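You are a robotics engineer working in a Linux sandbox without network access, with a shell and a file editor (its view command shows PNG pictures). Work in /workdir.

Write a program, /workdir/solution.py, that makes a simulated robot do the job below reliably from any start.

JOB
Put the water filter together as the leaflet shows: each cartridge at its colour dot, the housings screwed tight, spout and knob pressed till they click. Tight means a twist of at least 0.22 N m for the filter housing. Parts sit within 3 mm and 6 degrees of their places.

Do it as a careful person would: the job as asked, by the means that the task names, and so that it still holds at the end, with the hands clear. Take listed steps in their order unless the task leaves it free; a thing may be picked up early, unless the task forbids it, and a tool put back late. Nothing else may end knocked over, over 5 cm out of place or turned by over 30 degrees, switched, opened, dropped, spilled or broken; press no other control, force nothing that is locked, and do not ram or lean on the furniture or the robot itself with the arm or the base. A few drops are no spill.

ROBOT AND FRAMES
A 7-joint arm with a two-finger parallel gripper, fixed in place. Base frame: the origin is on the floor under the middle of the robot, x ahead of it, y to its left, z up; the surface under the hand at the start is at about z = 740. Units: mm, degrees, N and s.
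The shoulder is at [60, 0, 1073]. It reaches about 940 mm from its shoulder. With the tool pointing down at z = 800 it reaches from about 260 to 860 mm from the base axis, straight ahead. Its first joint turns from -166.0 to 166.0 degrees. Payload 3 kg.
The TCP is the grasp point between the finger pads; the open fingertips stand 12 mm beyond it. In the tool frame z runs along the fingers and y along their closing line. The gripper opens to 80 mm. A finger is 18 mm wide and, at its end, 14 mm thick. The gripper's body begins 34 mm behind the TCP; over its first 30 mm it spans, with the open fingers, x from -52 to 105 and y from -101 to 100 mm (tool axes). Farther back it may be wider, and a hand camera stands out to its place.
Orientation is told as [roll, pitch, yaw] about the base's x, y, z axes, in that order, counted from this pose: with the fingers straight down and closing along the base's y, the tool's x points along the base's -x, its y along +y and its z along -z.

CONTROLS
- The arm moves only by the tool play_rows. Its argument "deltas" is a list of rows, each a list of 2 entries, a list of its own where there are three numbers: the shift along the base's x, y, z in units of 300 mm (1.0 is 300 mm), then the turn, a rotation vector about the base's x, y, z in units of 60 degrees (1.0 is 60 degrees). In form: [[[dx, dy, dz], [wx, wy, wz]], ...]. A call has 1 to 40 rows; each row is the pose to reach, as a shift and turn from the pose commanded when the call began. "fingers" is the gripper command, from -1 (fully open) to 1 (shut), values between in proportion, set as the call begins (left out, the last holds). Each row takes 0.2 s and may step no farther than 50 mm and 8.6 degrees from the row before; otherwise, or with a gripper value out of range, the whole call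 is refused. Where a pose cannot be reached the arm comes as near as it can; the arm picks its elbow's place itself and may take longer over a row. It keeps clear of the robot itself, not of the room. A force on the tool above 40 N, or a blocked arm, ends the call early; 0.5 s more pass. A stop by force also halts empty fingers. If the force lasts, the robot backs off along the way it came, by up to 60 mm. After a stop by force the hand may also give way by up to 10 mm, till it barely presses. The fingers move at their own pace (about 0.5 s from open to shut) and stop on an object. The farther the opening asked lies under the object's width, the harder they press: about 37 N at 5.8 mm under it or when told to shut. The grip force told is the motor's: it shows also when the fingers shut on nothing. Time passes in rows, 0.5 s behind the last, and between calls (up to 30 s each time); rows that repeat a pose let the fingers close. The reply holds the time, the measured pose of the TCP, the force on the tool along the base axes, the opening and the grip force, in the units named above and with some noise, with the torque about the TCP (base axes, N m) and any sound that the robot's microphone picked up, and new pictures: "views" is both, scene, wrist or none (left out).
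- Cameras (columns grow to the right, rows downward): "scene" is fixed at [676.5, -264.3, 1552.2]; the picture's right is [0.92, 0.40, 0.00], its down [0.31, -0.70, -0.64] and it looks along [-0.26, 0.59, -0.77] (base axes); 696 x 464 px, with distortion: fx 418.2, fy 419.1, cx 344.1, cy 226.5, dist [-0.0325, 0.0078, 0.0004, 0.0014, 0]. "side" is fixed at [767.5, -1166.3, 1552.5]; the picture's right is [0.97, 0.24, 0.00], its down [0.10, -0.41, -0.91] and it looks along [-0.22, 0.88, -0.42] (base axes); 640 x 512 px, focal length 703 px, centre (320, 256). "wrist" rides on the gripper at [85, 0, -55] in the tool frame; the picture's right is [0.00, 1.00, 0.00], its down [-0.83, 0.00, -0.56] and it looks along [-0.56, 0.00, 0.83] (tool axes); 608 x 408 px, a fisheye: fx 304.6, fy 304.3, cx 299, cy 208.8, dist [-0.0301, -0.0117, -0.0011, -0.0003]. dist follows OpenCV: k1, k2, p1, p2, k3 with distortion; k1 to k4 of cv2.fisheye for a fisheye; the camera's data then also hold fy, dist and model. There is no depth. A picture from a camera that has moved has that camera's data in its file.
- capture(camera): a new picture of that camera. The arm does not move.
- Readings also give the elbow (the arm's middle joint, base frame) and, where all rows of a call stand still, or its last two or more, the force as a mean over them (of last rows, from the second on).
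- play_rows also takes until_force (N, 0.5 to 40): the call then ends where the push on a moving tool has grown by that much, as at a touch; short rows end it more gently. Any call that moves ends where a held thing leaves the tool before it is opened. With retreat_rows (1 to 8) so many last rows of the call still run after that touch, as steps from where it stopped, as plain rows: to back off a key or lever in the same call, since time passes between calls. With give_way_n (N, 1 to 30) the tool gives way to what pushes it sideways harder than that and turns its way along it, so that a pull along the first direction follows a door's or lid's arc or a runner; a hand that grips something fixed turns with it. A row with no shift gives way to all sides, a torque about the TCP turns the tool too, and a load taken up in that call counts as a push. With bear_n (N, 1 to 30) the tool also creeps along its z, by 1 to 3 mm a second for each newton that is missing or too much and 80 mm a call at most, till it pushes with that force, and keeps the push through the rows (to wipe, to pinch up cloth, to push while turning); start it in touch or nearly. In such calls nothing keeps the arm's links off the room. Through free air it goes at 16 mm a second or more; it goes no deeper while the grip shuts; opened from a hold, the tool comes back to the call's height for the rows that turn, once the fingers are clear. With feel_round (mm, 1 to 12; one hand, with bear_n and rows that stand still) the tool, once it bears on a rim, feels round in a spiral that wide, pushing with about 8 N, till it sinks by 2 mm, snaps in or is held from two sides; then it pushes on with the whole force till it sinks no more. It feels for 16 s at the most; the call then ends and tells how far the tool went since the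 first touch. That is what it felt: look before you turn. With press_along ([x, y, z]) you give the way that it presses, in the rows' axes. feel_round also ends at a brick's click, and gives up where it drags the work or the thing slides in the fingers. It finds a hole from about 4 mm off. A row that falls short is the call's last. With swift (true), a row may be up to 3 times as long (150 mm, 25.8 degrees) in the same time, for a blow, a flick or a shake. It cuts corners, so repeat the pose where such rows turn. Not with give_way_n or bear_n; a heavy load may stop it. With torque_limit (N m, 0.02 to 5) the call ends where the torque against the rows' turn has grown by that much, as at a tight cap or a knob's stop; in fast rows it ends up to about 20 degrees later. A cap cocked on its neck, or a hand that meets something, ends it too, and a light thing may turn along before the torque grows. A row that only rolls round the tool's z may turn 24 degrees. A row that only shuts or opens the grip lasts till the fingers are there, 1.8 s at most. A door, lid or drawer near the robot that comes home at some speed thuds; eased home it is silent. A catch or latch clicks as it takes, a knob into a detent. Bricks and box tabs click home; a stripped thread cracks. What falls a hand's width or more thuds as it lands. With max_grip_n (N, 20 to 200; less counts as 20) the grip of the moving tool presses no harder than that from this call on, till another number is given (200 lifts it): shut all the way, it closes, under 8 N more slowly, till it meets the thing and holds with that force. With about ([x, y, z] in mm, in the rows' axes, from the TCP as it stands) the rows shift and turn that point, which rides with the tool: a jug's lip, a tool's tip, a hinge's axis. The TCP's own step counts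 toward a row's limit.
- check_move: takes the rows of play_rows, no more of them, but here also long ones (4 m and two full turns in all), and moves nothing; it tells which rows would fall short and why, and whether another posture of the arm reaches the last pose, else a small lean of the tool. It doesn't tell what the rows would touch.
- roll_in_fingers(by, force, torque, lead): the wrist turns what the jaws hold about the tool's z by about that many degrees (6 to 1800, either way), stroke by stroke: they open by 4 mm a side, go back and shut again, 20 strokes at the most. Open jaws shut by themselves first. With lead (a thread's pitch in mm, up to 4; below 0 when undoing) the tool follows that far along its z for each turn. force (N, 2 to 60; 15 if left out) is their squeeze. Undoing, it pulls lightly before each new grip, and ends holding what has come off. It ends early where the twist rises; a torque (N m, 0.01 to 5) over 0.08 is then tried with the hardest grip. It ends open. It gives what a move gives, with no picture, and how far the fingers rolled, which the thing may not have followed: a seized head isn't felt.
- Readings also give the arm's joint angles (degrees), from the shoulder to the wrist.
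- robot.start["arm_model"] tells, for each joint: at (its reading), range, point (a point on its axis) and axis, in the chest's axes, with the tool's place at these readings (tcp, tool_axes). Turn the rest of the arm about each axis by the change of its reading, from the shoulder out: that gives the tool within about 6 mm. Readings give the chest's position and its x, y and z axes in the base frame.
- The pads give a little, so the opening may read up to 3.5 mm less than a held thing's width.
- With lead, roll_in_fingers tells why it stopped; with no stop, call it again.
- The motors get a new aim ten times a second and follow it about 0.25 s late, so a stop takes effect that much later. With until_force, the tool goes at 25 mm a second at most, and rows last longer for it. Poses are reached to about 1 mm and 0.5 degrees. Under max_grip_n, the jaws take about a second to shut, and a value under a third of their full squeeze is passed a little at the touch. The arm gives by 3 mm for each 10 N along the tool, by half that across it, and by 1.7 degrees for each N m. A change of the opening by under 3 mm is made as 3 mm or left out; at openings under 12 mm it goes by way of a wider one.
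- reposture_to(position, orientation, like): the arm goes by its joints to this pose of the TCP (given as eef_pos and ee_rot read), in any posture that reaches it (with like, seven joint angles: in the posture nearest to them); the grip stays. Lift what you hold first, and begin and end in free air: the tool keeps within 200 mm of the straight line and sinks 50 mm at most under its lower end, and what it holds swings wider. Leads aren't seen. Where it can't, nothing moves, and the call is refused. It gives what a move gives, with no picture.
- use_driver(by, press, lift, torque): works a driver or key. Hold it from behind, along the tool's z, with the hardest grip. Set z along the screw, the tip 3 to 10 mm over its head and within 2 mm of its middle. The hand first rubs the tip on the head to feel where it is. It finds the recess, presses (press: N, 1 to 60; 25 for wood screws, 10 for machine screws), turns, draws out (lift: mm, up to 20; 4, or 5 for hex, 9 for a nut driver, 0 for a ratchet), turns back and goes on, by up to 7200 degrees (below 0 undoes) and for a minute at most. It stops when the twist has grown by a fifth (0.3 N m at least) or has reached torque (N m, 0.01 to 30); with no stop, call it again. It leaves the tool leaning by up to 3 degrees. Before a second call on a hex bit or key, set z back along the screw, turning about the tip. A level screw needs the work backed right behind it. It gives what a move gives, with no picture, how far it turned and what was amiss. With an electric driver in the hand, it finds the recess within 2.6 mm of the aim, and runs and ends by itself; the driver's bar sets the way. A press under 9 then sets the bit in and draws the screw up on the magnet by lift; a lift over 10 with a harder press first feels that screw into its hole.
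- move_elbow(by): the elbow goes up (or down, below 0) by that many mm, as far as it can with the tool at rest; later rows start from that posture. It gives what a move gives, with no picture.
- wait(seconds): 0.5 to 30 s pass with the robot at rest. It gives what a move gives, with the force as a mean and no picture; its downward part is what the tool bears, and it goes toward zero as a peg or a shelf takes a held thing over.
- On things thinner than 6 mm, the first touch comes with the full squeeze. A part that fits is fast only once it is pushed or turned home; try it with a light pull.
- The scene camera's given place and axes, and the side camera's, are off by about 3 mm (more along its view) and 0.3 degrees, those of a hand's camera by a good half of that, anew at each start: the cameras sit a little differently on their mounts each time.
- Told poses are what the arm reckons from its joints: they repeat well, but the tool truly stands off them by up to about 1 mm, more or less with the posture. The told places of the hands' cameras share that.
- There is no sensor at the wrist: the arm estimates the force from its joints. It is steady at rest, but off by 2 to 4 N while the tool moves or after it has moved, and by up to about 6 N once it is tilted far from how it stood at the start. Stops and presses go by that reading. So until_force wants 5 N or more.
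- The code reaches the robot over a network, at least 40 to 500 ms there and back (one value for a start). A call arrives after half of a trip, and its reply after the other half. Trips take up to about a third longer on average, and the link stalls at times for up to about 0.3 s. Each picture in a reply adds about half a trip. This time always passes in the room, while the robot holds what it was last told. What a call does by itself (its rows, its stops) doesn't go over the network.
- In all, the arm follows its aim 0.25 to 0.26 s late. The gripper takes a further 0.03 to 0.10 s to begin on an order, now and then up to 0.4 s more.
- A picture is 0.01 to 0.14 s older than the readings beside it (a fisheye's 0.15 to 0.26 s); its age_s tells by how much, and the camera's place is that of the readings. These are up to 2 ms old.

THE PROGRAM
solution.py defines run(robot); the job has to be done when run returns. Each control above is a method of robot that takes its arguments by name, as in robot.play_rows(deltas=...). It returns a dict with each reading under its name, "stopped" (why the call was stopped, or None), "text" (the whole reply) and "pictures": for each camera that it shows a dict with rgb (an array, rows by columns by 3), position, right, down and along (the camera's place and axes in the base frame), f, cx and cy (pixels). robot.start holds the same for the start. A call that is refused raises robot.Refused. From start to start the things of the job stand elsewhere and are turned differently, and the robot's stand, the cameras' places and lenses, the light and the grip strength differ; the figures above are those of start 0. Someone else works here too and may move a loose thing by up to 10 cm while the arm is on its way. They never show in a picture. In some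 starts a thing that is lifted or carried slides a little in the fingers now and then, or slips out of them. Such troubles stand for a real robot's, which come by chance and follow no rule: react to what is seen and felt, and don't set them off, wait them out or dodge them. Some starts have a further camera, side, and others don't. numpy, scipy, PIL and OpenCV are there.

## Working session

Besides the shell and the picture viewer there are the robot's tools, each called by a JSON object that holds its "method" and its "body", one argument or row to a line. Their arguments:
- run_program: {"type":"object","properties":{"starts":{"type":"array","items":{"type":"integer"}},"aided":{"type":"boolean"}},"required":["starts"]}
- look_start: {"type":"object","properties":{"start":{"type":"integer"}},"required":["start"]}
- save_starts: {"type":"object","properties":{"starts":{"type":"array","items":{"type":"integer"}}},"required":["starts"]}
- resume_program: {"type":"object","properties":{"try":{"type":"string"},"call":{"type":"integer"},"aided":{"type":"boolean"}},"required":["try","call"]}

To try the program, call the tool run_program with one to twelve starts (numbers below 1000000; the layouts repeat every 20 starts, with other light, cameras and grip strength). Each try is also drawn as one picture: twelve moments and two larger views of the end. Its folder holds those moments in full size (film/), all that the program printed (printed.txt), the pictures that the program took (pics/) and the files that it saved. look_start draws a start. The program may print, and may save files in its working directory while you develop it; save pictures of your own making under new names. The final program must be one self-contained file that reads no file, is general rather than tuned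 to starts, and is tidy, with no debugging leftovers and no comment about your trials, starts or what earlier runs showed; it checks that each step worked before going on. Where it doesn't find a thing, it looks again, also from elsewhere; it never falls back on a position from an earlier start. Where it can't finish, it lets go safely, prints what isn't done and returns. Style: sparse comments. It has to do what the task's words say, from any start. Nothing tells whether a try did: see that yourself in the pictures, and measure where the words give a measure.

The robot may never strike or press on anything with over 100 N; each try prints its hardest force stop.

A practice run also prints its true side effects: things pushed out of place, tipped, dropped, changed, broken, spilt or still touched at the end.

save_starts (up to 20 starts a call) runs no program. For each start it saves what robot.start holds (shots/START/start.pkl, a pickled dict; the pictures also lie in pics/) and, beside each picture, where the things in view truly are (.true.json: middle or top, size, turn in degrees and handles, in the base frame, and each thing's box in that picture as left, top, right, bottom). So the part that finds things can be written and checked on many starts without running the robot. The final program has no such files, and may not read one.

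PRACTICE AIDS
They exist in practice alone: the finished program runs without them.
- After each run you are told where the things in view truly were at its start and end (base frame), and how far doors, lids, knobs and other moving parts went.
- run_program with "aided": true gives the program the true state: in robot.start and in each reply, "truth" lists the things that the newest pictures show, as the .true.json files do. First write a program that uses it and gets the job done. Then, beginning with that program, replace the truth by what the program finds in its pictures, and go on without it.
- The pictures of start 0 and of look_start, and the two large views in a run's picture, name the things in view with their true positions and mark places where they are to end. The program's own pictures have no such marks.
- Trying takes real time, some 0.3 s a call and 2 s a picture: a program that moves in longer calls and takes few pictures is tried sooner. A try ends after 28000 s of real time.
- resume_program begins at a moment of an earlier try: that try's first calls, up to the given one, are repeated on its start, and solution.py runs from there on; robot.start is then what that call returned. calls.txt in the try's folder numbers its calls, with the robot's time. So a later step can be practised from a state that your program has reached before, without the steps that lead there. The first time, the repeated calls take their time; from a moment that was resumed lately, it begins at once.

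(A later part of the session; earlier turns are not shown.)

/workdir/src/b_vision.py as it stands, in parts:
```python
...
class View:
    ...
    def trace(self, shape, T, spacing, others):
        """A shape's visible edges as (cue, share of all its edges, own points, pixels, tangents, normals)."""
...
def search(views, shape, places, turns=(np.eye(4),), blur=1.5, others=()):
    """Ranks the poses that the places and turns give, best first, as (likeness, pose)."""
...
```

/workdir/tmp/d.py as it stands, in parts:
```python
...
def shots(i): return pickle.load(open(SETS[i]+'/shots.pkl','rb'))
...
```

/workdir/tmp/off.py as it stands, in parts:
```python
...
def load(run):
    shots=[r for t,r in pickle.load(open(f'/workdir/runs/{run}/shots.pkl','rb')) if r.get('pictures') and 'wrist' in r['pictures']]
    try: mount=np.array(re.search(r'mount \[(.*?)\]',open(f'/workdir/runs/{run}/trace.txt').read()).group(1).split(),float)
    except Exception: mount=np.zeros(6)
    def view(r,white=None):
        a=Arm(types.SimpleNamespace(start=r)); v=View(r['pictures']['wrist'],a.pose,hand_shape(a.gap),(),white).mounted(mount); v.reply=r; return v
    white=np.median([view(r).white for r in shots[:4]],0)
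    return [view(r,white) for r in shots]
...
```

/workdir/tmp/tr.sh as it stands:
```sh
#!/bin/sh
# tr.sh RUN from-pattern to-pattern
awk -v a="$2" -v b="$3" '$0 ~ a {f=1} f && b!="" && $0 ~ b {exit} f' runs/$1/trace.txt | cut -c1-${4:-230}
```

View /workdir/tmp/a.jpg

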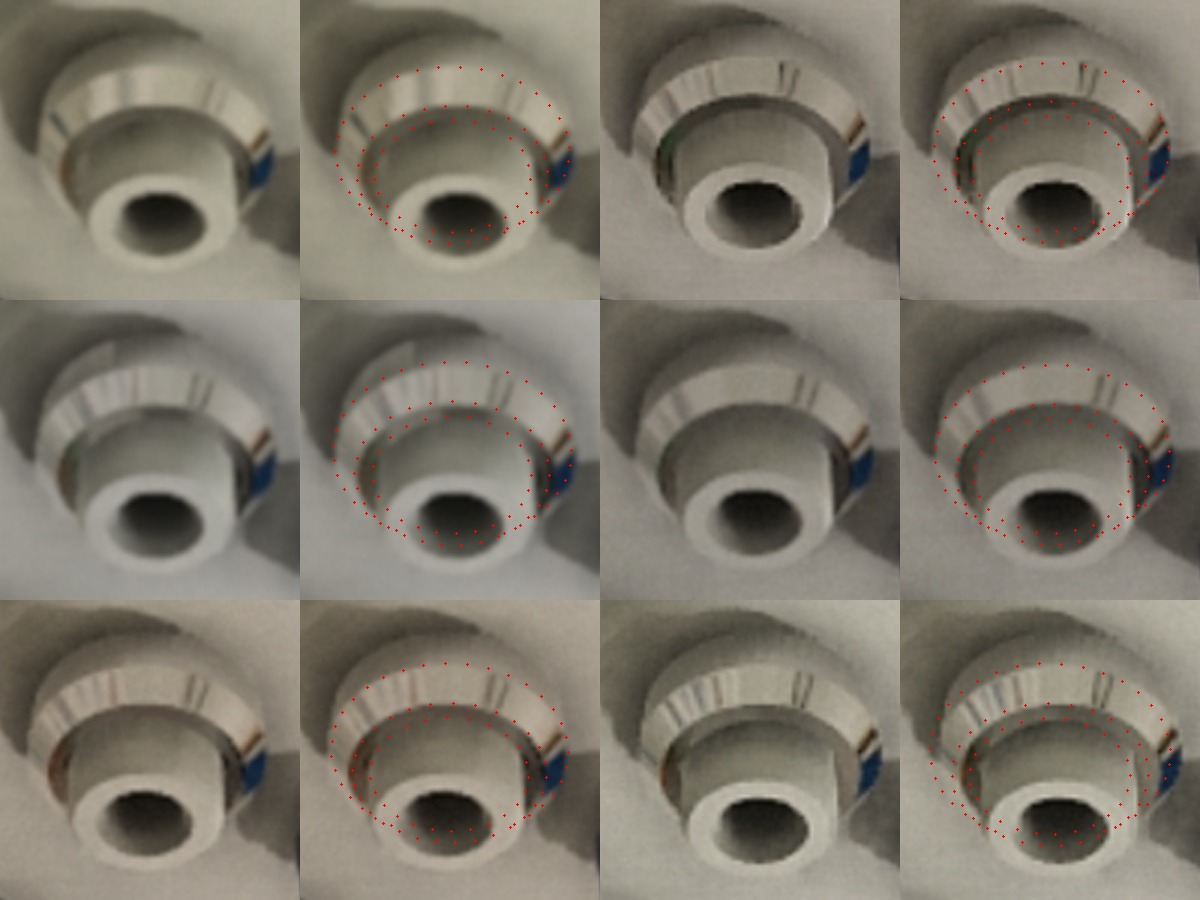

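```bash
cd /workdir && tmp/tr.sh 026_start2 "install housing .-35" "install housing .55" 175 | grep -v "search\|fit " | sed -n '12,200p' | cut -c1-175 | awk '{print}' | head -70; grep -h -A1 "" /dev/null; python - <<'E'
import json
for t in json.load(open('/workdir/start0/pics/000_scene.true.json')) if False else []: pass
import pickle
s=pickle.load(open('/workdir/runs/026_start2/shots.pkl','rb'))
seen={}
for _,r in s[:14]:
    for t in r['truth']: seen.setdefault(t['name'],t['size'])
print(seen)
E
```

```text
497 1109.7 2   [591.9, 107.2, 851.8] [0.0, 0.3, 14.9] F [1.0, 0.5, 0.9] M -0.16 gap 66.7 0.0 j7 9.5
498 1111.9 6  g0 [591.9, 107.3, 851.8] [0.0, 0.3, 14.9] F [1.1, 0.6, 1.0] M -0.17 gap 54.5 36.0 j7 9.5
499 1114.2 8   [591.9, 106.7, 876.7] [0.0, 0.3, 14.9] F [0.4, -0.5, 0.2] M -0.08 gap 54.5 36.0 j7 7.4
>> insert housing (-35.0, 0.0) cpu 44
>> bring housing (-35.0, 0.0) cpu 44
500 1116.8 8   [591.5, 107.5, 1033.7] [0.0, 0.3, 15.3] F [1.0, 0.6, -0.2] M 0.07 gap 54.5 36.0 j7 -3.0
501 1119.5 10   [383.0, 314.3, 1032.6] [0.0, 0.3, 7.7] F [0.5, 0.7, -0.6] M -0.05 gap 54.5 35.6 j7 21.8
502 LOOK 68 [383.2, 314.1, 1032.5] [0.0, 0.3, 7.7]
503 1123.7 6 {'until': 8}  [385.2, 314.5, 985.6] [0.0, 0.3, 7.7] F [0.5, 0.3, -0.4] M -0.01 gap 54.5 35.8 j7 24.2
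504 1124.8 2   [384.1, 314.1, 985.5] [0.0, 0.3, 7.7] F [0.8, 0.2, -0.2] M -0.03 gap 54.5 35.9 j7 24.2
505 1126.0 2   [383.6, 315.2, 985.1] [0.0, 0.3, 7.7] F [0.5, -0.2, 0.0] M 0.0 gap 54.5 35.6 j7 24.3
506 1127.1 2   [384.3, 314.0, 984.8] [0.0, 0.3, 7.7] F [0.7, -0.1, 0.2] M -0.01 gap 54.5 36.5 j7 24.2
507 1128.3 2   [383.7, 315.1, 985.9] [0.0, 0.3, 7.7] F [0.8, -0.3, 0.0] M -0.05 gap 54.5 36.3 j7 24.3
508 1131.6 13 {'until': 8}  [384.9, 313.6, 972.0] [0.4, 0.5, 7.7] F [0.8, -1.2, -0.5] M 0.04 gap 54.5 36.2 j7 24.7
509 1137.0 23 {'until': 8}  [384.6, 315.2, 894.6] [0.4, 0.6, 7.8] F [0.2, 1.3, -0.5] M -0.12 gap 54.5 36.2 j7 39.3
510 1139.5 9 {'until': 7}  [385.0, 314.3, 888.2] [0.0, 0.8, 7.8] F [0.2, -0.5, -0.6] M -0.02 gap 54.1 35.7 j7 41.3
511 1141.7 7 {'bear_': 7}  [384.2, 314.5, 887.5] [-0.1, 0.8, 7.8] F [-3.7, 0.0, 3.7] M -0.03 gap 54.1 35.6 j7 41.8
>> fasten housing (-35.0, 0.0) cpu 44
>> screw (-35.0, 0.0) cpu 44
512 1144.1 8 {'bear_': 6, 'torqu': 0.3}  [383.8, 313.7, 887.3] [0.1, 0.7, -45.4] F [-2.6, -1.8, 4.7] M -0.06 gap 54.1 35.3 j7 92.7
>> regrip (-35.0, 0.0) cpu 44
>> let_go cpu 44
513 1146.2 3  g63.5 [383.7, 313.7, 887.3] [0.2, 0.6, -45.4] F [1.0, 1.3, 0.9] M -0.07 gap 64.4 0.0 j7 92.7
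514 1150.7 19   [384.5, 314.4, 885.6] [-0.1, 0.4, 90.1] F [0.3, -0.1, -0.2] M 0.03 gap 64.4 0.1 j7 -36.3
515 1155.1 18   [384.3, 313.2, 887.5] [0.0, 0.0, -142.6] F [1.3, 0.9, 0.7] M -0.16 gap 64.4 0.1 j7 -145.0
516 LOOK 69 [384.3, 313.2, 887.5] [0.0, 0.0, -142.7]
517 1157.4 2   [383.1, 313.7, 887.6] [0.0, 0.0, -142.7] F [0.9, -0.4, 1.0] M -0.15 gap 64.4 0.1 j7 -144.8
518 1158.5 2   [382.1, 313.5, 887.5] [0.0, 0.0, -142.7] F [0.5, -0.3, 0.5] M -0.09 gap 64.4 0.1 j7 -144.8
519 1160.7 6  g0 [381.7, 313.8, 887.4] [-0.1, 0.0, -142.6] F [-1.5, 3.7, 1.3] M -0.1 gap 54.8 36.0 j7 -144.9
520 1167.0 31 {'bear_': 6, 'torqu': 0.3}  [383.0, 314.2, 887.7] [-0.6, 0.0, 82.4] F [-1.5, 2.2, 2.1] M 0.13 gap 54.8 36.0 j7 -30.1 STOP row 18: the torque grew by the amount a
521 1168.8 5   [382.9, 314.2, 887.7] [-0.6, 0.0, 80.6] F [0.8, 0.1, 1.8] M 0.08 gap 54.8 35.4 j7 -28.4
522 1170.6 5   [383.0, 314.2, 887.7] [-0.6, 0.0, 78.5] F [0.6, 0.4, 0.7] M -0.04 gap 54.8 36.3 j7 -26.3
523 1172.3 5   [383.0, 314.2, 887.7] [-0.6, 0.0, 76.4] F [0.9, -0.2, 0.9] M -0.01 gap 54.8 35.9 j7 -24.4
524 1174.1 5   [383.0, 314.2, 887.7] [-0.6, 0.0, 74.7] F [0.9, 1.0, 0.8] M 0.01 gap 54.8 36.1 j7 -22.7
525 1175.9 5   [383.0, 314.2, 887.7] [-0.6, 0.0, 72.6] F [0.9, 0.7, 0.7] M -0.03 gap 54.8 36.2 j7 -20.7
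526 1177.6 5   [383.0, 314.2, 887.7] [-0.6, 0.0, 70.8] F [0.2, 0.8, 0.6] M -0.1 gap 54.8 36.0 j7 -19.0
527 1179.4 5   [383.0, 314.2, 887.7] [-0.6, 0.0, 68.5] F [0.3, 0.9, 0.3] M -0.08 gap 54.8 35.9 j7 -16.8
528 1181.2 5   [383.0, 314.2, 887.7] [-0.6, -0.1, 66.7] F [0.7, 0.7, 0.6] M -0.09 gap 54.8 36.5 j7 -15.0
529 1185.0 15 {'bear_': 6, 'torqu': 0.3}  [383.2, 314.0, 887.2] [-0.3, -0.3, -43.6] F [-2.4, -2.1, 6.9] M -0.05 gap 54.8 35.7 j7 92.5
>> regrip (-35.0, 0.0) cpu 44
>> let_go cpu 44
530 1186.8 3  g63.5 [383.2, 314.0, 887.2] [-0.2, -0.3, -43.7] F [-0.4, 0.0, 1.1] M -0.04 gap 63.7 0.1 j7 92.6
531 1191.3 19   [383.2, 314.6, 885.1] [-0.4, 0.4, 91.9] F [1.3, 1.0, 0.3] M -0.22 gap 63.7 0.0 j7 -40.2
532 1195.8 18   [383.1, 313.6, 887.0] [0.1, -0.2, -141.3] F [0.7, 0.9, -0.8] M -0.05 gap 63.7 0.2 j7 -157.4
533 LOOK 70 [383.1, 313.6, 887.0] [0.1, -0.2, -141.4]
534 1198.0 2   [383.1, 313.6, 887.0] [0.1, -0.2, -141.4] F [0.6, 0.8, -1.0] M -0.05 gap 63.7 0.0 j7 -157.3
535 1199.1 2   [383.1, 313.6, 887.0] [0.1, -0.2, -141.4] F [0.6, 0.8, -0.9] M -0.04 gap 63.7 0.1 j7 -157.3
536 1200.3 2   [382.3, 312.6, 887.2] [0.1, -0.2, -141.4] F [0.8, 0.3, 0.0] M -0.05 gap 63.7 0.0 j7 -157.5
537 1201.4 2   [383.1, 313.2, 887.2] [0.1, -0.2, -141.3] F [0.8, 0.3, -0.1] M -0.07 gap 63.7 0.0 j7 -157.4
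538 1203.6 6  g0 [382.7, 313.7, 887.2] [0.0, -0.2, -141.2] F [0.1, 2.5, 0.1] M -0.11 gap 54.5 36.3 j7 -157.5
539 1214.2 33 {'bear_': 6, 'torqu': 0.3}  [382.9, 314.0, 886.3] [-0.1, -0.4, -33.6] F [-2.5, 2.5, 7.0] M -0.01 gap 54.5 35.7 j7 82.3
>> regrip (-35.0, 0.0) cpu 44
>> let_go cpu 44
540 1216.2 3  g63.5 [382.9, 314.0, 886.3] [-0.1, -0.4, -33.6] F [0.8, 0.5, 1.1] M -0.04 gap 63.4 0.0 j7 82.3
541 1220.5 18   [383.4, 312.6, 884.3] [-0.1, 0.2, 92.5] F [0.8, 1.5, 0.5] M 0.04 gap 63.4 0.1 j7 -42.9
542 1224.9 18   [382.7, 314.5, 886.6] [0.1, -0.4, -141.4] F [1.5, 1.4, 0.0] M -0.01 gap 63.4 0.1 j7 -165.3
543 LOOK 71 [382.7, 314.5, 886.6] [0.1, -0.4, -141.5]
544 1227.1 2   [383.2, 313.3, 886.7] [0.1, -0.4, -141.5] F [1.1, 1.4, 0.9] M 0.01 gap 63.4 0.1 j7 -165.5
545 1228.3 2   [383.3, 313.3, 886.7] [0.1, -0.4, -141.5] F [1.2, 1.4, 0.9] M 0.02 gap 63.4 0.0 j7 -165.5
546 1229.4 2   [383.9, 312.2, 886.7] [0.1, -0.4, -141.5] F [1.2, 1.4, 0.5] M -0.02 gap 63.4 0.1 j7 -165.7
547 1230.6 2   [383.9, 312.2, 886.7] [0.1, -0.4, -141.5] F [1.2, 1.4, 0.5] M -0.02 gap 63.4 0.1 j7 -165.7
548 1232.7 6  g0 [382.9, 313.4, 886.5] [0.1, -0.4, -141.4] F [-0.1, 3.6, 0.1] M -0.05 gap 54.5 35.6 j7 -165.6
549 1238.6 34 {'bear_': 6, 'torqu': 0.3}  [383.0, 313.3, 885.8] [-0.4, -0.5, 59.3] F [-1.5, 1.9, 0.7] M -0.62 gap 54.5 35.6 j7 -10.7 STOP row 22: the torque grew by the amount
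550 1240.3 5   [383.1, 313.4, 885.8] [-0.4, -0.5, 59.2] F [0.5, 0.6, 2.1] M 0.51 gap 54.5 36.0 j7 -10.5
551 1242.1 5   [383.1, 313.4, 885.8] [-0.3, -0.5, 59.1] F [0.0, 1.6, 1.7] M 0.19 gap 54.5 36.1 j7 -10.7
>> let_go cpu 45
552 1243.6 3  g63.5 [383.1, 313.4, 885.8] [-0.3, -0.5, 59.1] F [0.1, 1.6, 1.0] M -0.07 gap 63.4 0.0 j7 -10.7
>> inspect housing (-35.0, 0.0) cpu 45
553 1245.0 3   [383.1, 313.6, 952.2] [-0.3, -0.5, 59.1] F [0.8, 1.0, 0.9] M -0.17 gap 63.4 0.0 j7 -21.5
554 LOOK 72 [383.2, 313.6, 952.0] [-0.3, -0.5, 59.1]
{'water filter base': [340.0, 116.0, 54.0], 'housing seal': [56.0, 56.0, 4.0], 'sediment cartridge': [37.0, 37.0, 100.0], 'cartridge cap': [44.0, 44.0, 12.0], 'carbon cartridge': [37.0, 37.0, 100.0], 'mineral cartridge': [37.0, 37.0, 100.0], 'spout trim ring': [36.0, 36.0, 12.0], 'filter housing': [55.0, 55.0, 123.0], 'swivel spout': [26.0, 73.0, 164.0], 'valve knob': [26.0, 26.0, 19.0]}
```

```bash
cd /workdir && cat > tmp/h2.py <<'E'
import re,glob,sys
for f in sorted(glob.glob(f'runs/{sys.argv[1]}*/trace.txt')):
    L=open(f).read().split('>> install housing')[1:]
    for blk in L:
        blk=blk.split('>> install')[0]
        out=[];prev=None;tot=0;drop=0
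        for l in blk.split('>> screw')[-1].split('\n') if '>> screw' in blk else []:
            m=re.match(r'\d+ [\d.]+ \d+ (\{.*?\})?.*?\[(.*?)\] \[(.*?)\]',l)
            if m:
                z=float(m[2].split(',')[2]); yaw=float(m[3].split(',')[2])
                if m[1] and 'torqu' in m[1] and prev: 
                    d=(prev[1]-yaw)%360; tot+=d; drop+=prev[0]-z; out.append(f'{d:.0f}:{prev[0]-z:.1f}'+('T' if 'STOP' in l else ''))
                prev=(z,yaw)
            m=re.search(r'fit housing \[\S+ \S+ ([\d.]+)\|.*err \[.*, (.*?)\]',l)
            if m: out.append(f'[z {float(m[1])-float(m[2]):.1f} e{m[2]}]')
        z0=re.findall(r"\{'bear_': 7\}  \[.*?, .*?, (.*?)\]",blk)
        print(f[5:16],z0,' '.join(out))
E
python tmp/h2.py 026
```

```text
026_start0/ ['888.2'] [z 779.8 e0.0] 242:2.3 [z 777.7 e-0.0] 244:2.3 [z 775.7 e0.1] 158:1.5T [z 773.7 e-0.9]
026_start0/ ['889.2'] [z 778.8 e1.1] 247:1.9 [z 776.8 e1.2] 247:1.9 [z 774.7 e0.7] 99:0.7T [z 773.7 e0.3]
026_start0/ ['888.6'] [z 779.8 e1.2] 245:2.3 [z 777.7 e0.9] 246:2.2 [z 775.8 e0.7] 172:2.0T [z 773.8 e2.2]
026_start1/ ['888.5'] [z 779.8 e0.3] 263:2.3 [z 776.8 e0.8] 264:2.3 [z 774.7 e0.7] 95:0.5T 1:0.0T [z 773.8 e-1.1]
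026_start1/ ['888.9'] [z 779.8 e0.8] 266:2.2 [z 777.7 e0.1] 264:1.9 [z 775.8 e0.0] 131:1.0T [z 773.8 e0.9]
026_start1/ ['888.5'] [z 779.8 e0.7] 264:2.2 [z 777.8 e0.1] 264:2.2 [z 774.8 e1.0] 120:1.3T [z 773.8 e2.1]
026_start2/ ['888.1'] [z 779.7 e-2.6] 240:0.6 [z 777.8 e-2.7] 105:-0.1T 142:0.4 [z 775.7 e-2.0] 82:0.0T 34:0.3T [z 773.8 e-1.8]
026_start2/ ['887.5'] [z 779.8 e-1.1] 135:-0.3T 110:0.5 [z 777.8 e-0.9] 252:0.9 [z 775.8 e-1.8] 159:0.7T [z 773.7 e-1.5]
026_start2/ ['888.1'] [z 779.7 e-0.8] 151:0.5T 95:0.5 [z 777.8 e-1.0] 261:1.8 [z 775.7 e-1.3] 137:0.4T [z 773.7 e1.6]
026_start3/ ['887.8'] [z 779.8 e0.1] 151:1.2T 92:0.7 [z 777.7 e-0.1] 247:1.7 [z 775.8 e-0.2] 128:0.7T [z 773.8 e-1.3]
026_start3/ ['888.2'] [z 778.7 e1.1] 251:2.1 [z 776.8 e0.6] 251:1.8 [z 774.7 e0.5] 92:0.6T [z 773.8 e0.9]
026_start3/ ['888.5'] [z 779.8 e0.8] 248:1.9 [z 777.8 e0.9] 250:2.0 [z 775.8 e0.9] 167:1.3T [z 773.8 e-0.5]
026_start4/ ['888.8'] [z 779.7 e0.7] 242:2.2 [z 777.7 e0.5] 243:2.3 [z 775.7 e0.5] 162:1.6T [z 773.7 e1.5]
026_start4/ ['888.7'] [z 778.7 e1.2] 247:2.5 [z 776.8 e0.9] 248:2.3 [z 774.8 e0.9] 107:0.6T [z 773.8 e2.3]
026_start4/ ['889.1'] [z 779.7 e0.5] 245:2.3 [z 777.7 e0.5] 246:2.3 [z 775.8 e0.1] 180:2.1T [z 773.7 e-0.5]
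026_start5/ ['888.2'] [z 779.8 e-0.6] 247:1.9 [z 777.7 e-0.5] 246:1.9 [z 775.8 e-0.5] 147:1.1T [z 773.7 e-0.3]
026_start5/ ['888.2'] [z 778.8 e0.0] 249:2.0 [z 776.8 e-0.1] 249:2.0 [z 774.7 e0.2] 98:1.1T [z 773.8 e0.0]
026_start5/ ['888.5'] [z 779.7 e-0.1] 248:2.2 [z 777.8 e-0.2] 248:2.2 [z 775.8 e-0.5] 175:1.4T [z 773.8 e-0.4]
```

```bash
cd /workdir && cat > tmp/h3.py <<'E'
import re,glob,sys,collections,numpy as np
D=collections.defaultdict(list)
for f in sorted(sum([glob.glob(f'runs/{a}*/trace.txt') for a in sys.argv[1:]],[])):
    for blk in open(f).read().split('>> install ')[1:]:
        kind=blk.split(' (')[0]
        for b in blk.split('>> bring')[1:]:
            b=b.split('>> ')[0]
            for lk in b.split('LOOK')[1:]:
                fs=re.findall(r'fit %s \[(.*?)\] moved \[(.*?)\] sup (\S+)(?: err \[(.*?)\] tilt (\d+))?'%kind,lk)[:2]
                if len(fs)<2: continue
                k=int(float(fs[1][2])>float(fs[0][2])+.15); a=fs[k]
                mv=np.array(re.split('[ |]',a[1]),float); err=np.array(a[3].split(','),float) if a[3] else np.zeros(3)
                D[kind].append([*np.abs(err),float(a[2])])
                if k or np.abs(mv[:3]).max()>2.5 or np.abs(mv[3:]).max()>3 or np.abs(err).max()>2.6 and kind!='spout' or float(a[2])<.5: print(f[5:17],kind,'look',lk.split()[0],'alt' if k else '',a)
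for k,v in D.items(): v=np.array(v); print(k,len(v),'mean',v.mean(0).round(2),'max',v.max(0),'minsup',v[:,3].min())
E
python tmp/h3.py 026; cat > tmp/h4.py <<'E'
import re,glob,sys
for f in sorted(sum([glob.glob(f'runs/{a}*/trace.txt') for a in sys.argv[1:]],[])):
    t=open(f).read()
    out=[]
    for blk in t.split('>> install ')[1:]:
        kind=blk.split(' (')[0]
        n={k:blk.count('>> '+k) for k in ('take','bring','push_down','scan','find_base')}
        base={'take':1,'bring':1,'push_down':2 if kind=='seal' else 1,'scan':0,'find_base':0}
        ex={k:v for k,v in n.items() if v>base[k]}
        if ex or 'feel_' in blk: out.append((kind,ex,'FEEL'*('feel_' in blk)))
    F=[abs(float(x)) for m in re.findall(r' F \[(.*?)\]',t) for x in m.split(',')]
    print(f[5:17],'Fmax',max(F),out, re.findall(r'!! trouble in (?:install) .*',t), len(re.findall('left the tool',t))*'SLIP ')
E
python tmp/h4.py 026
```

```text
026_start2/t seal look 27  ('447.3 254.2 819.7|-0.0 0.2 3', '-0.7 0.1 0.2|0.0 -0.0 0', '0.73', '-2.7, 0.2, 1.7', '2')
026_start2/t cap look 46  ('315.2 374.9 984.1|-0.6 -0.7 48', '-0.0 -0.9 -0.3|-0.7 -0.1 -0', '0.93', '0.2, -3.1, 0.2', '0')
026_start2/t cap look 47  ('316.1 374.1 905.6|0.4 -0.1 48', '-0.3 0.2 0.3|-0.0 -0.1 -0', '0.95', '-0.9, -2.9, -0.3', '1')
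026_start2/t cap look 51  ('382.4 314.0 984.1|-0.6 -0.6 38', '0.3 -0.4 -0.0|-0.6 -0.0 -0', '0.97', '-0.6, -3.0, 0.2', '0')
026_start2/t cap look 52  ('383.2 314.2 905.4|-0.3 0.2 38', '0.3 -0.2 -0.3|-0.4 0.1 0', '0.96', '-0.8, -2.8, -0.5', '1')
026_start2/t cap look 56  ('448.1 252.9 984.5|-0.1 -0.7 38', '-0.4 -0.8 -0.1|-0.8 -0.3 -0', '0.90', '-0.9, -3.1, -0.4', '1')
026_start2/t cap look 57  ('448.8 253.2 904.8|-0.4 -0.5 37', '0.2 -0.0 0.0|-0.2 -0.1 -0', '0.95', '-1.2, -2.8, -0.1', '0')
seal 36 mean [0.71 0.89 0.5  0.8 ] max [2.7  2.4  1.7  0.97] minsup 0.65
sediment cartridge 12 mean [0.72 0.73 0.72 0.71] max [1.3  2.   1.3  0.83] minsup 0.57
carbon cartridge 12 mean [0.62 0.68 0.57 0.8 ] max [1.6  1.5  1.2  0.85] minsup 0.76
mineral cartridge 12 mean [0.5  1.07 0.58 0.86] max [1.2  2.5  1.5  0.91] minsup 0.79
cap 37 mean [1.05 1.24 0.63 0.96] max [2.1  3.1  1.3  0.99] minsup 0.9
housing 18 mean [0.74 0.71 0.7  0.75] max [1.6  2.1  1.6  0.83] minsup 0.66
knob 12 mean [0.53 0.52 0.47 0.82] max [1.1  1.   1.2  0.95] minsup 0.67
trim ring 12 mean [0.95 0.83 0.62 0.66] max [2.6  1.5  1.4  0.76] minsup 0.57
spout 12 mean [0.82 0.82 0.98 0.68] max [1.8  1.6  2.3  0.82] minsup 0.52
026_start0/t Fmax 21.7 [('cap', {'bring': 2}, ''), ('trim ring', {'take': 2, 'scan': 1, 'find_base': 1}, '')] [] 
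026_start1/t Fmax 25.1 [('cap', {'take': 2, 'scan': 1}, '')] [] 
026_start2/t Fmax 22.3 [] [] 
026_start3/t Fmax 22.2 [('trim ring', {'find_base': 1}, '')] [] 
026_start4/t Fmax 22.4 [('trim ring', {'find_base': 5}, '')] [] 
026_start5/t Fmax 26.2 [('trim ring', {'find_base': 1}, '')] [] 
```

```bash
cd /workdir && python - <<'E'
import re
def blocks(r,kind):
    return [b for b in open(f'runs/{r}/trace.txt').read().split('>> install ')[1:] if b.startswith(kind)]
def show(b,n=60):
    L=[l[:150] for l in b.split('\n') if not re.match(r'\d+ [\d.]+ \d',l) or 'STOP' in l]
    print('\n'.join(L[:n])); print('-----')
for b in blocks('026_start1','cap'):
    if '>> scan' in b: show(b,36)
for b in blocks('026_start0','cap'):
    if b.count('>> bring')>1:
        i=b.index('>> bring'); print('\n'.join(l[:150] for l in b[i:].split('\n')[:34]))
b=blocks('026_start0','trim')[0]; show(b[b.index('!! trouble'):],26)
E
```

```text
cap (-35.0, 0.0) cpu 37
>> pick cap cpu 37
>> take cap cpu 37
371 LOOK 49 [507.6, 189.2, 999.4] [0.2, -0.1, 49.9]
   search cap 1.00 [507.8 190.3 744.0|0.0 0.0 0]
   fit cap [507.6 190.5 744.0|0.0 0.0 0] moved [-0.2 0.2 -0.1|0.0 0.0 0] sup 0.96 err [0.6, 0.5, 0.1] tilt 0
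   search cap 0.99 [577.2 188.7 744.0|0.0 0.0 0]
   fit cap [576.7 188.4 744.0|0.0 0.0 0] moved [-0.5 -0.2 -0.0|0.0 0.0 0] sup 0.85 err [0.7, -0.6, 0.1] tilt 0
373 LOOK 50 [507.4, 189.5, 794.6] [-0.3, -0.1, 49.9]
   search cap 0.00 [501.3 183.8 744.0|0.0 0.0 0]
>> scan cartridge tray cpu 38
376 LOOK 51 [484.0, 185.5, 1074.5] [0.2, 19.8, 24.0]
378 LOOK 52 [451.0, 198.6, 1074.8] [0.0, 20.1, 113.7]
   search base 0.91 [460.9 176.0 740.0|0.0 0.0 -2]
   fit base [461.0 174.2 740.0|0.0 0.0 -1] moved [0.1 -1.7 0.0|0.0 0.0 0] sup 0.57 err [-2.0, 308.8, 0.0] tilt 0
   search cartridge tray 0.92 [459.0 176.2 740.0|0.0 0.0 -1]
   fit cartridge tray [460.9 176.0 740.0|0.0 0.0 -1] moved [1.9 -0.2 0.0|0.0 0.0 -0] sup 0.74 
   search cap 0.99 [576.0 189.0 744.0|0.0 0.0 0]
   fit cap [576.6 188.3 744.0|0.0 0.0 0] moved [0.6 -0.7 0.0|0.0 0.0 0] sup 0.96 err [0.6, -0.7, 0.1] tilt 0
   fit cap [555.7 242.2 744.0|0.0 0.0 0] moved [0.7 -0.8 -0.0|0.0 0.0 0] sup 0.96 err [0.7, 0.2, 0.1] tilt 0
   FOUND cap ['err [0.6, -0.7, 0.1] tilt 0', 'err [0.7, 0.2, 0.1] tilt 0']
>> take cap cpu 39
380 LOOK 53 [576.2, 188.3, 1000.9] [0.2, 0.0, -15.1]
   search cap 1.00 [577.1 187.3 744.0|0.0 0.0 0]
   fit cap [577.0 187.6 744.0|0.0 0.0 0] moved [-0.1 0.3 -0.0|0.0 0.0 0] sup 0.98 err [1.0, -1.4, 0.1] tilt 0
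   search cap 0.99 [556.2 241.2 744.0|0.0 0.0 0]
   fit cap [556.0 241.7 744.0|0.0 0.0 0] moved [-0.2 0.5 -0.0|0.0 0.0 0] sup 0.96 err [1.0, -0.3, 0.1] tilt 0
382 LOOK 54 [577.3, 188.6, 793.1] [-0.3, 0.2, -15.1]
   search cap 0.99 [576.3 188.8 744.0|0.0 0.0 0]
   fit cap [575.6 188.7 744.7|0.0 0.0 0] moved [-0.7 -0.1 0.7|0.0 0.0 0] sup 0.92 err [-0.4, -0.3, 0.8] tilt 0
>> insert cap (-35.0, 0.0) cpu 40
>> bring cap (-35.0, 0.0) cpu 40
389 LOOK 55 [466.7, -100.7, 999.2] [0.4, 0.0, -13.8]
   search cap 0.99 [466.8 -100.5 983.9|-0.0 -0.2 -14]
   fit cap [466.3 -101.2 984.2|-0.8 -0.1 -14] moved [-0.4 -0.8 0.3|-0.7 -0.1 -0] sup 0.94 err [-0.7, -0.2, 0.3] tilt 0
   fit cap [466.3 -101.2 984.2|-0.8 -0.1 -14] moved [-0.4 -0.8 0.3|-0.7 -0.1 -0] sup 0.94 err [-0.7, -0.2, 0.3] tilt 0
-----
>> bring cap (-35.0, 0.0) cpu 38
353 764.5 10   [227.9, 609.8, 999.8] [0.2, 0.0, 104.9] F [-0.9, 0.3, -1.3] M 0.04 gap 42.4 36.5 j7 -17.3
354 767.6 12   [465.1, 394.8, 1000.3] [0.3, 0.2, 38.7] F [0.0, 2.8, -0.2] M -0.06 gap 42.4 36.4 j7 9.2
355 LOOK 51 [464.9, 395.0, 1000.3] [0.3, 0.2, 38.4]
   search cap 0.99 [465.9 395.6 983.8|-3.1 -2.5 39]
   fit cap [464.2 394.6 985.4|-0.4 -0.5 39] moved [-0.9 0.2 -0.3|-0.6 -0.2 -0] sup 0.99 err [-0.8, -1.4, 0.5] tilt 0
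   fit cap [464.9 395.0 984.8|-1.4 -1.3 39] moved [-1.1 0.2 1.1|2.1 -0.2 0] sup 0.99 err [-0.1, -1.0, -0.1] tilt 0
   search base 0.98 [490.3 371.1 740.0|0.0 0.0 -41]
   fit base [491.5 372.1 740.0|0.0 0.0 -41] moved [0.2 1.6 0.0|0.0 0.0 -0] sup 0.93 err [0.7, 0.1, 0.0] tilt 0
356 772.7 8 {'until': 8}  [465.8, 395.6, 920.2] [-0.1, 0.8, 38.4] F [0.6, 0.3, -2.2] M 0.11 gap 42.4 36.8 j7 14.0
357 LOOK 52 [465.8, 395.6, 920.2] [-0.1, 0.8, 38.4]
   search cap 0.99 [466.3 395.9 904.3|-1.7 -1.1 39]
   fit cap [464.7 394.9 905.8|-0.5 -0.3 39] moved [-0.4 0.2 0.5|-0.6 -0.1 -0] sup 0.99 err [-1.3, -1.1, 0.9] tilt 1
   fit cap [465.0 395.1 905.5|-1.0 -0.7 39] moved [-1.5 0.2 1.3|0.8 -0.1 0] sup 0.99 err [-1.0, -0.9, 0.6] tilt 1
   search base 0.97 [490.5 371.1 740.0|0.0 0.0 -41]
   fit base [490.9 372.1 740.0|0.0 0.0 -41] moved [-0.3 1.0 0.0|0.0 0.0 0] sup 0.95 err [0.2, 0.1, 0.0] tilt 0
   fit carbon cartridge [465.5 395.9 770.0|-0.2 -0.2 -131] moved [-1.1 0.1 0.0|0.3 -0.0 0] sup 0.76 err [-0.5, -0.1, -1.0] tilt 1
358 776.0 3 {'until': 8}  [466.2, 396.8, 888.6] [0.0, 1.3, 38.4] F [-2.2, 1.5, -1.2] M 0.15 gap 42.4 37.0 j7 16.5
359 777.1 2   [466.2, 396.7, 888.8] [0.0, 1.3, 38.3] F [-2.2, 1.4, -1.2] M 0.16 gap 42.4 37.5 j7 16.5
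360 778.1 2   [466.2, 396.7, 888.8] [0.0, 1.3, 38.3] F [-2.2, 1.4, -1.3] M 0.15 gap 42.4 37.1 j7 16.5
361 779.2 2   [466.5, 395.9, 888.6] [0.0, 1.3, 38.3] F [-1.6, 1.8, -1.0] M 0.27 gap 42.4 37.0 j7 16.4
362 780.3 2   [466.5, 395.9, 888.5] [0.0, 1.3, 38.3] F [-1.6, 1.9, -1.1] M 0.26 gap 42.4 36.7 j7 16.4
363 782.8 14 {'until': 7}  [466.8, 396.8, 883.8] [0.0, 1.3, 38.4] F [-1.4, 0.5, -0.1] M 0.1 gap 42.4 36.6 j7 16.7 STOP row 9: touch
364 784.6 10 {'until': 7}  [466.7, 396.7, 883.3] [0.0, 1.3, 38.4] F [-2.2, -0.2, 1.1] M 0.14 gap 42.4 37.0 j7 16.8 STOP row 6: touch
365 786.7 7 {'bear_': 7}  [466.9, 396.6, 882.6] [0.0, 1.4, 38.4] F [-3.5, -1.5, 7.0] M 0.17 gap 42.4 37.1 j7 16.8
366 789.0 8   [466.4, 396.7, 917.3] [0.2, 1.7, 38.8] F [-1.3, 0.6, -2.4] M 0.0 gap 42.4 37.2 j7 14.0
>> bring cap (-35.0, 0.0) cpu 39
367 LOOK 53 [466.3, 396.7, 917.1] [0.2, 1.7, 38.8]
   search cap 0.99 [466.1 396.8 901.7|1.9 1.2 39]
   fit cap [465.5 396.0 902.4|2.8 1.6 39] moved [0.5 -0.3 -0.3|2.9 -0.3 0] sup 0.99 err [-0.5, -1.0, 0.5] tilt 6
   fit cap [465.3 395.8 902.6|3.1 1.9 39] moved [-1.3 -0.3 0.8|1.3 -0.3 0] sup 0.99 err [-0.7, -1.2, 0.7] tilt 6
   search base 0.98 [489.9 371.1 740.0|0.0 0.0 -41]
   fit base [491.1 372.0 740.0|0.0 0.0 -41] moved [0.3 1.5 0.0|0.0 0.0 0] sup 0.96 err [0.4, 0.1, 0.0] tilt 0
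   fit carbon cartridge [465.5 395.6 770.0|0.1 0.1 -131] moved [-0.8 0.2 0.0|-0.1 -0.0 -0] sup 0.73 err [-0.5, -0.4, -1.0] tilt 1
!! trouble in fasten the trim ring is not home on its seat
>> find_base cpu 55
673 LOOK 95 [510.0, 387.4, 1075.6] [0.0, 19.9, 40.8]
   search base 0.66 [490.8 371.2 740.0|0.0 0.0 -41]
   fit base [490.9 371.9 740.0|0.0 0.0 -42] moved [-0.4 0.6 0.0|0.0 0.0 -1] sup 0.56 err [-0.9, -0.0, 0.0] tilt 0
675 LOOK 96 [482.6, 394.3, 1074.8] [0.0, 20.2, 111.0]
   search base 0.71 [490.8 371.2 740.0|0.0 0.0 -41]
   fit base [491.4 371.5 740.0|0.0 0.0 -41] moved [0.2 0.6 0.0|0.0 0.0 -0] sup 0.57 err [-0.4, -0.4, 0.0] tilt 0
>> inspect trim ring (135.1, 20.25) cpu 60
678 LOOK 97 [606.0, 297.4, 837.4] [0.1, -8.2, 148.3]
   search trim ring 0.46 [607.6 296.0 772.0|0.0 0.0 -131]
   fit trim ring [606.4 296.5 771.8|-0.3 0.1 -131] moved [0.5 -1.3 -0.2|0.1 -0.3 0] sup 0.68 err [1.4, -1.5, 1.8] tilt 0
   SEAT trim ring [0.6 0.9 1.8|0.1 -0.3 0]
>> fasten trim ring (135.1, 20.25) cpu 60
>> inspect trim ring (135.1, 20.25) cpu 60
679 LOOK 98 [606.0, 297.4, 837.4] [0.1, -8.2, 148.3]
   search trim ring 0.46 [607.6 296.0 772.0|0.0 0.0 -131]
   fit trim ring [606.5 296.4 771.9|-0.3 0.1 -131] moved [0.4 -1.2 -0.1|0.1 -0.2 0] sup 0.66 err [1.5, -1.6, 1.9] tilt 0
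   SEAT trim ring [0.6 1.0 1.9|0.1 -0.2 0]

-----
```

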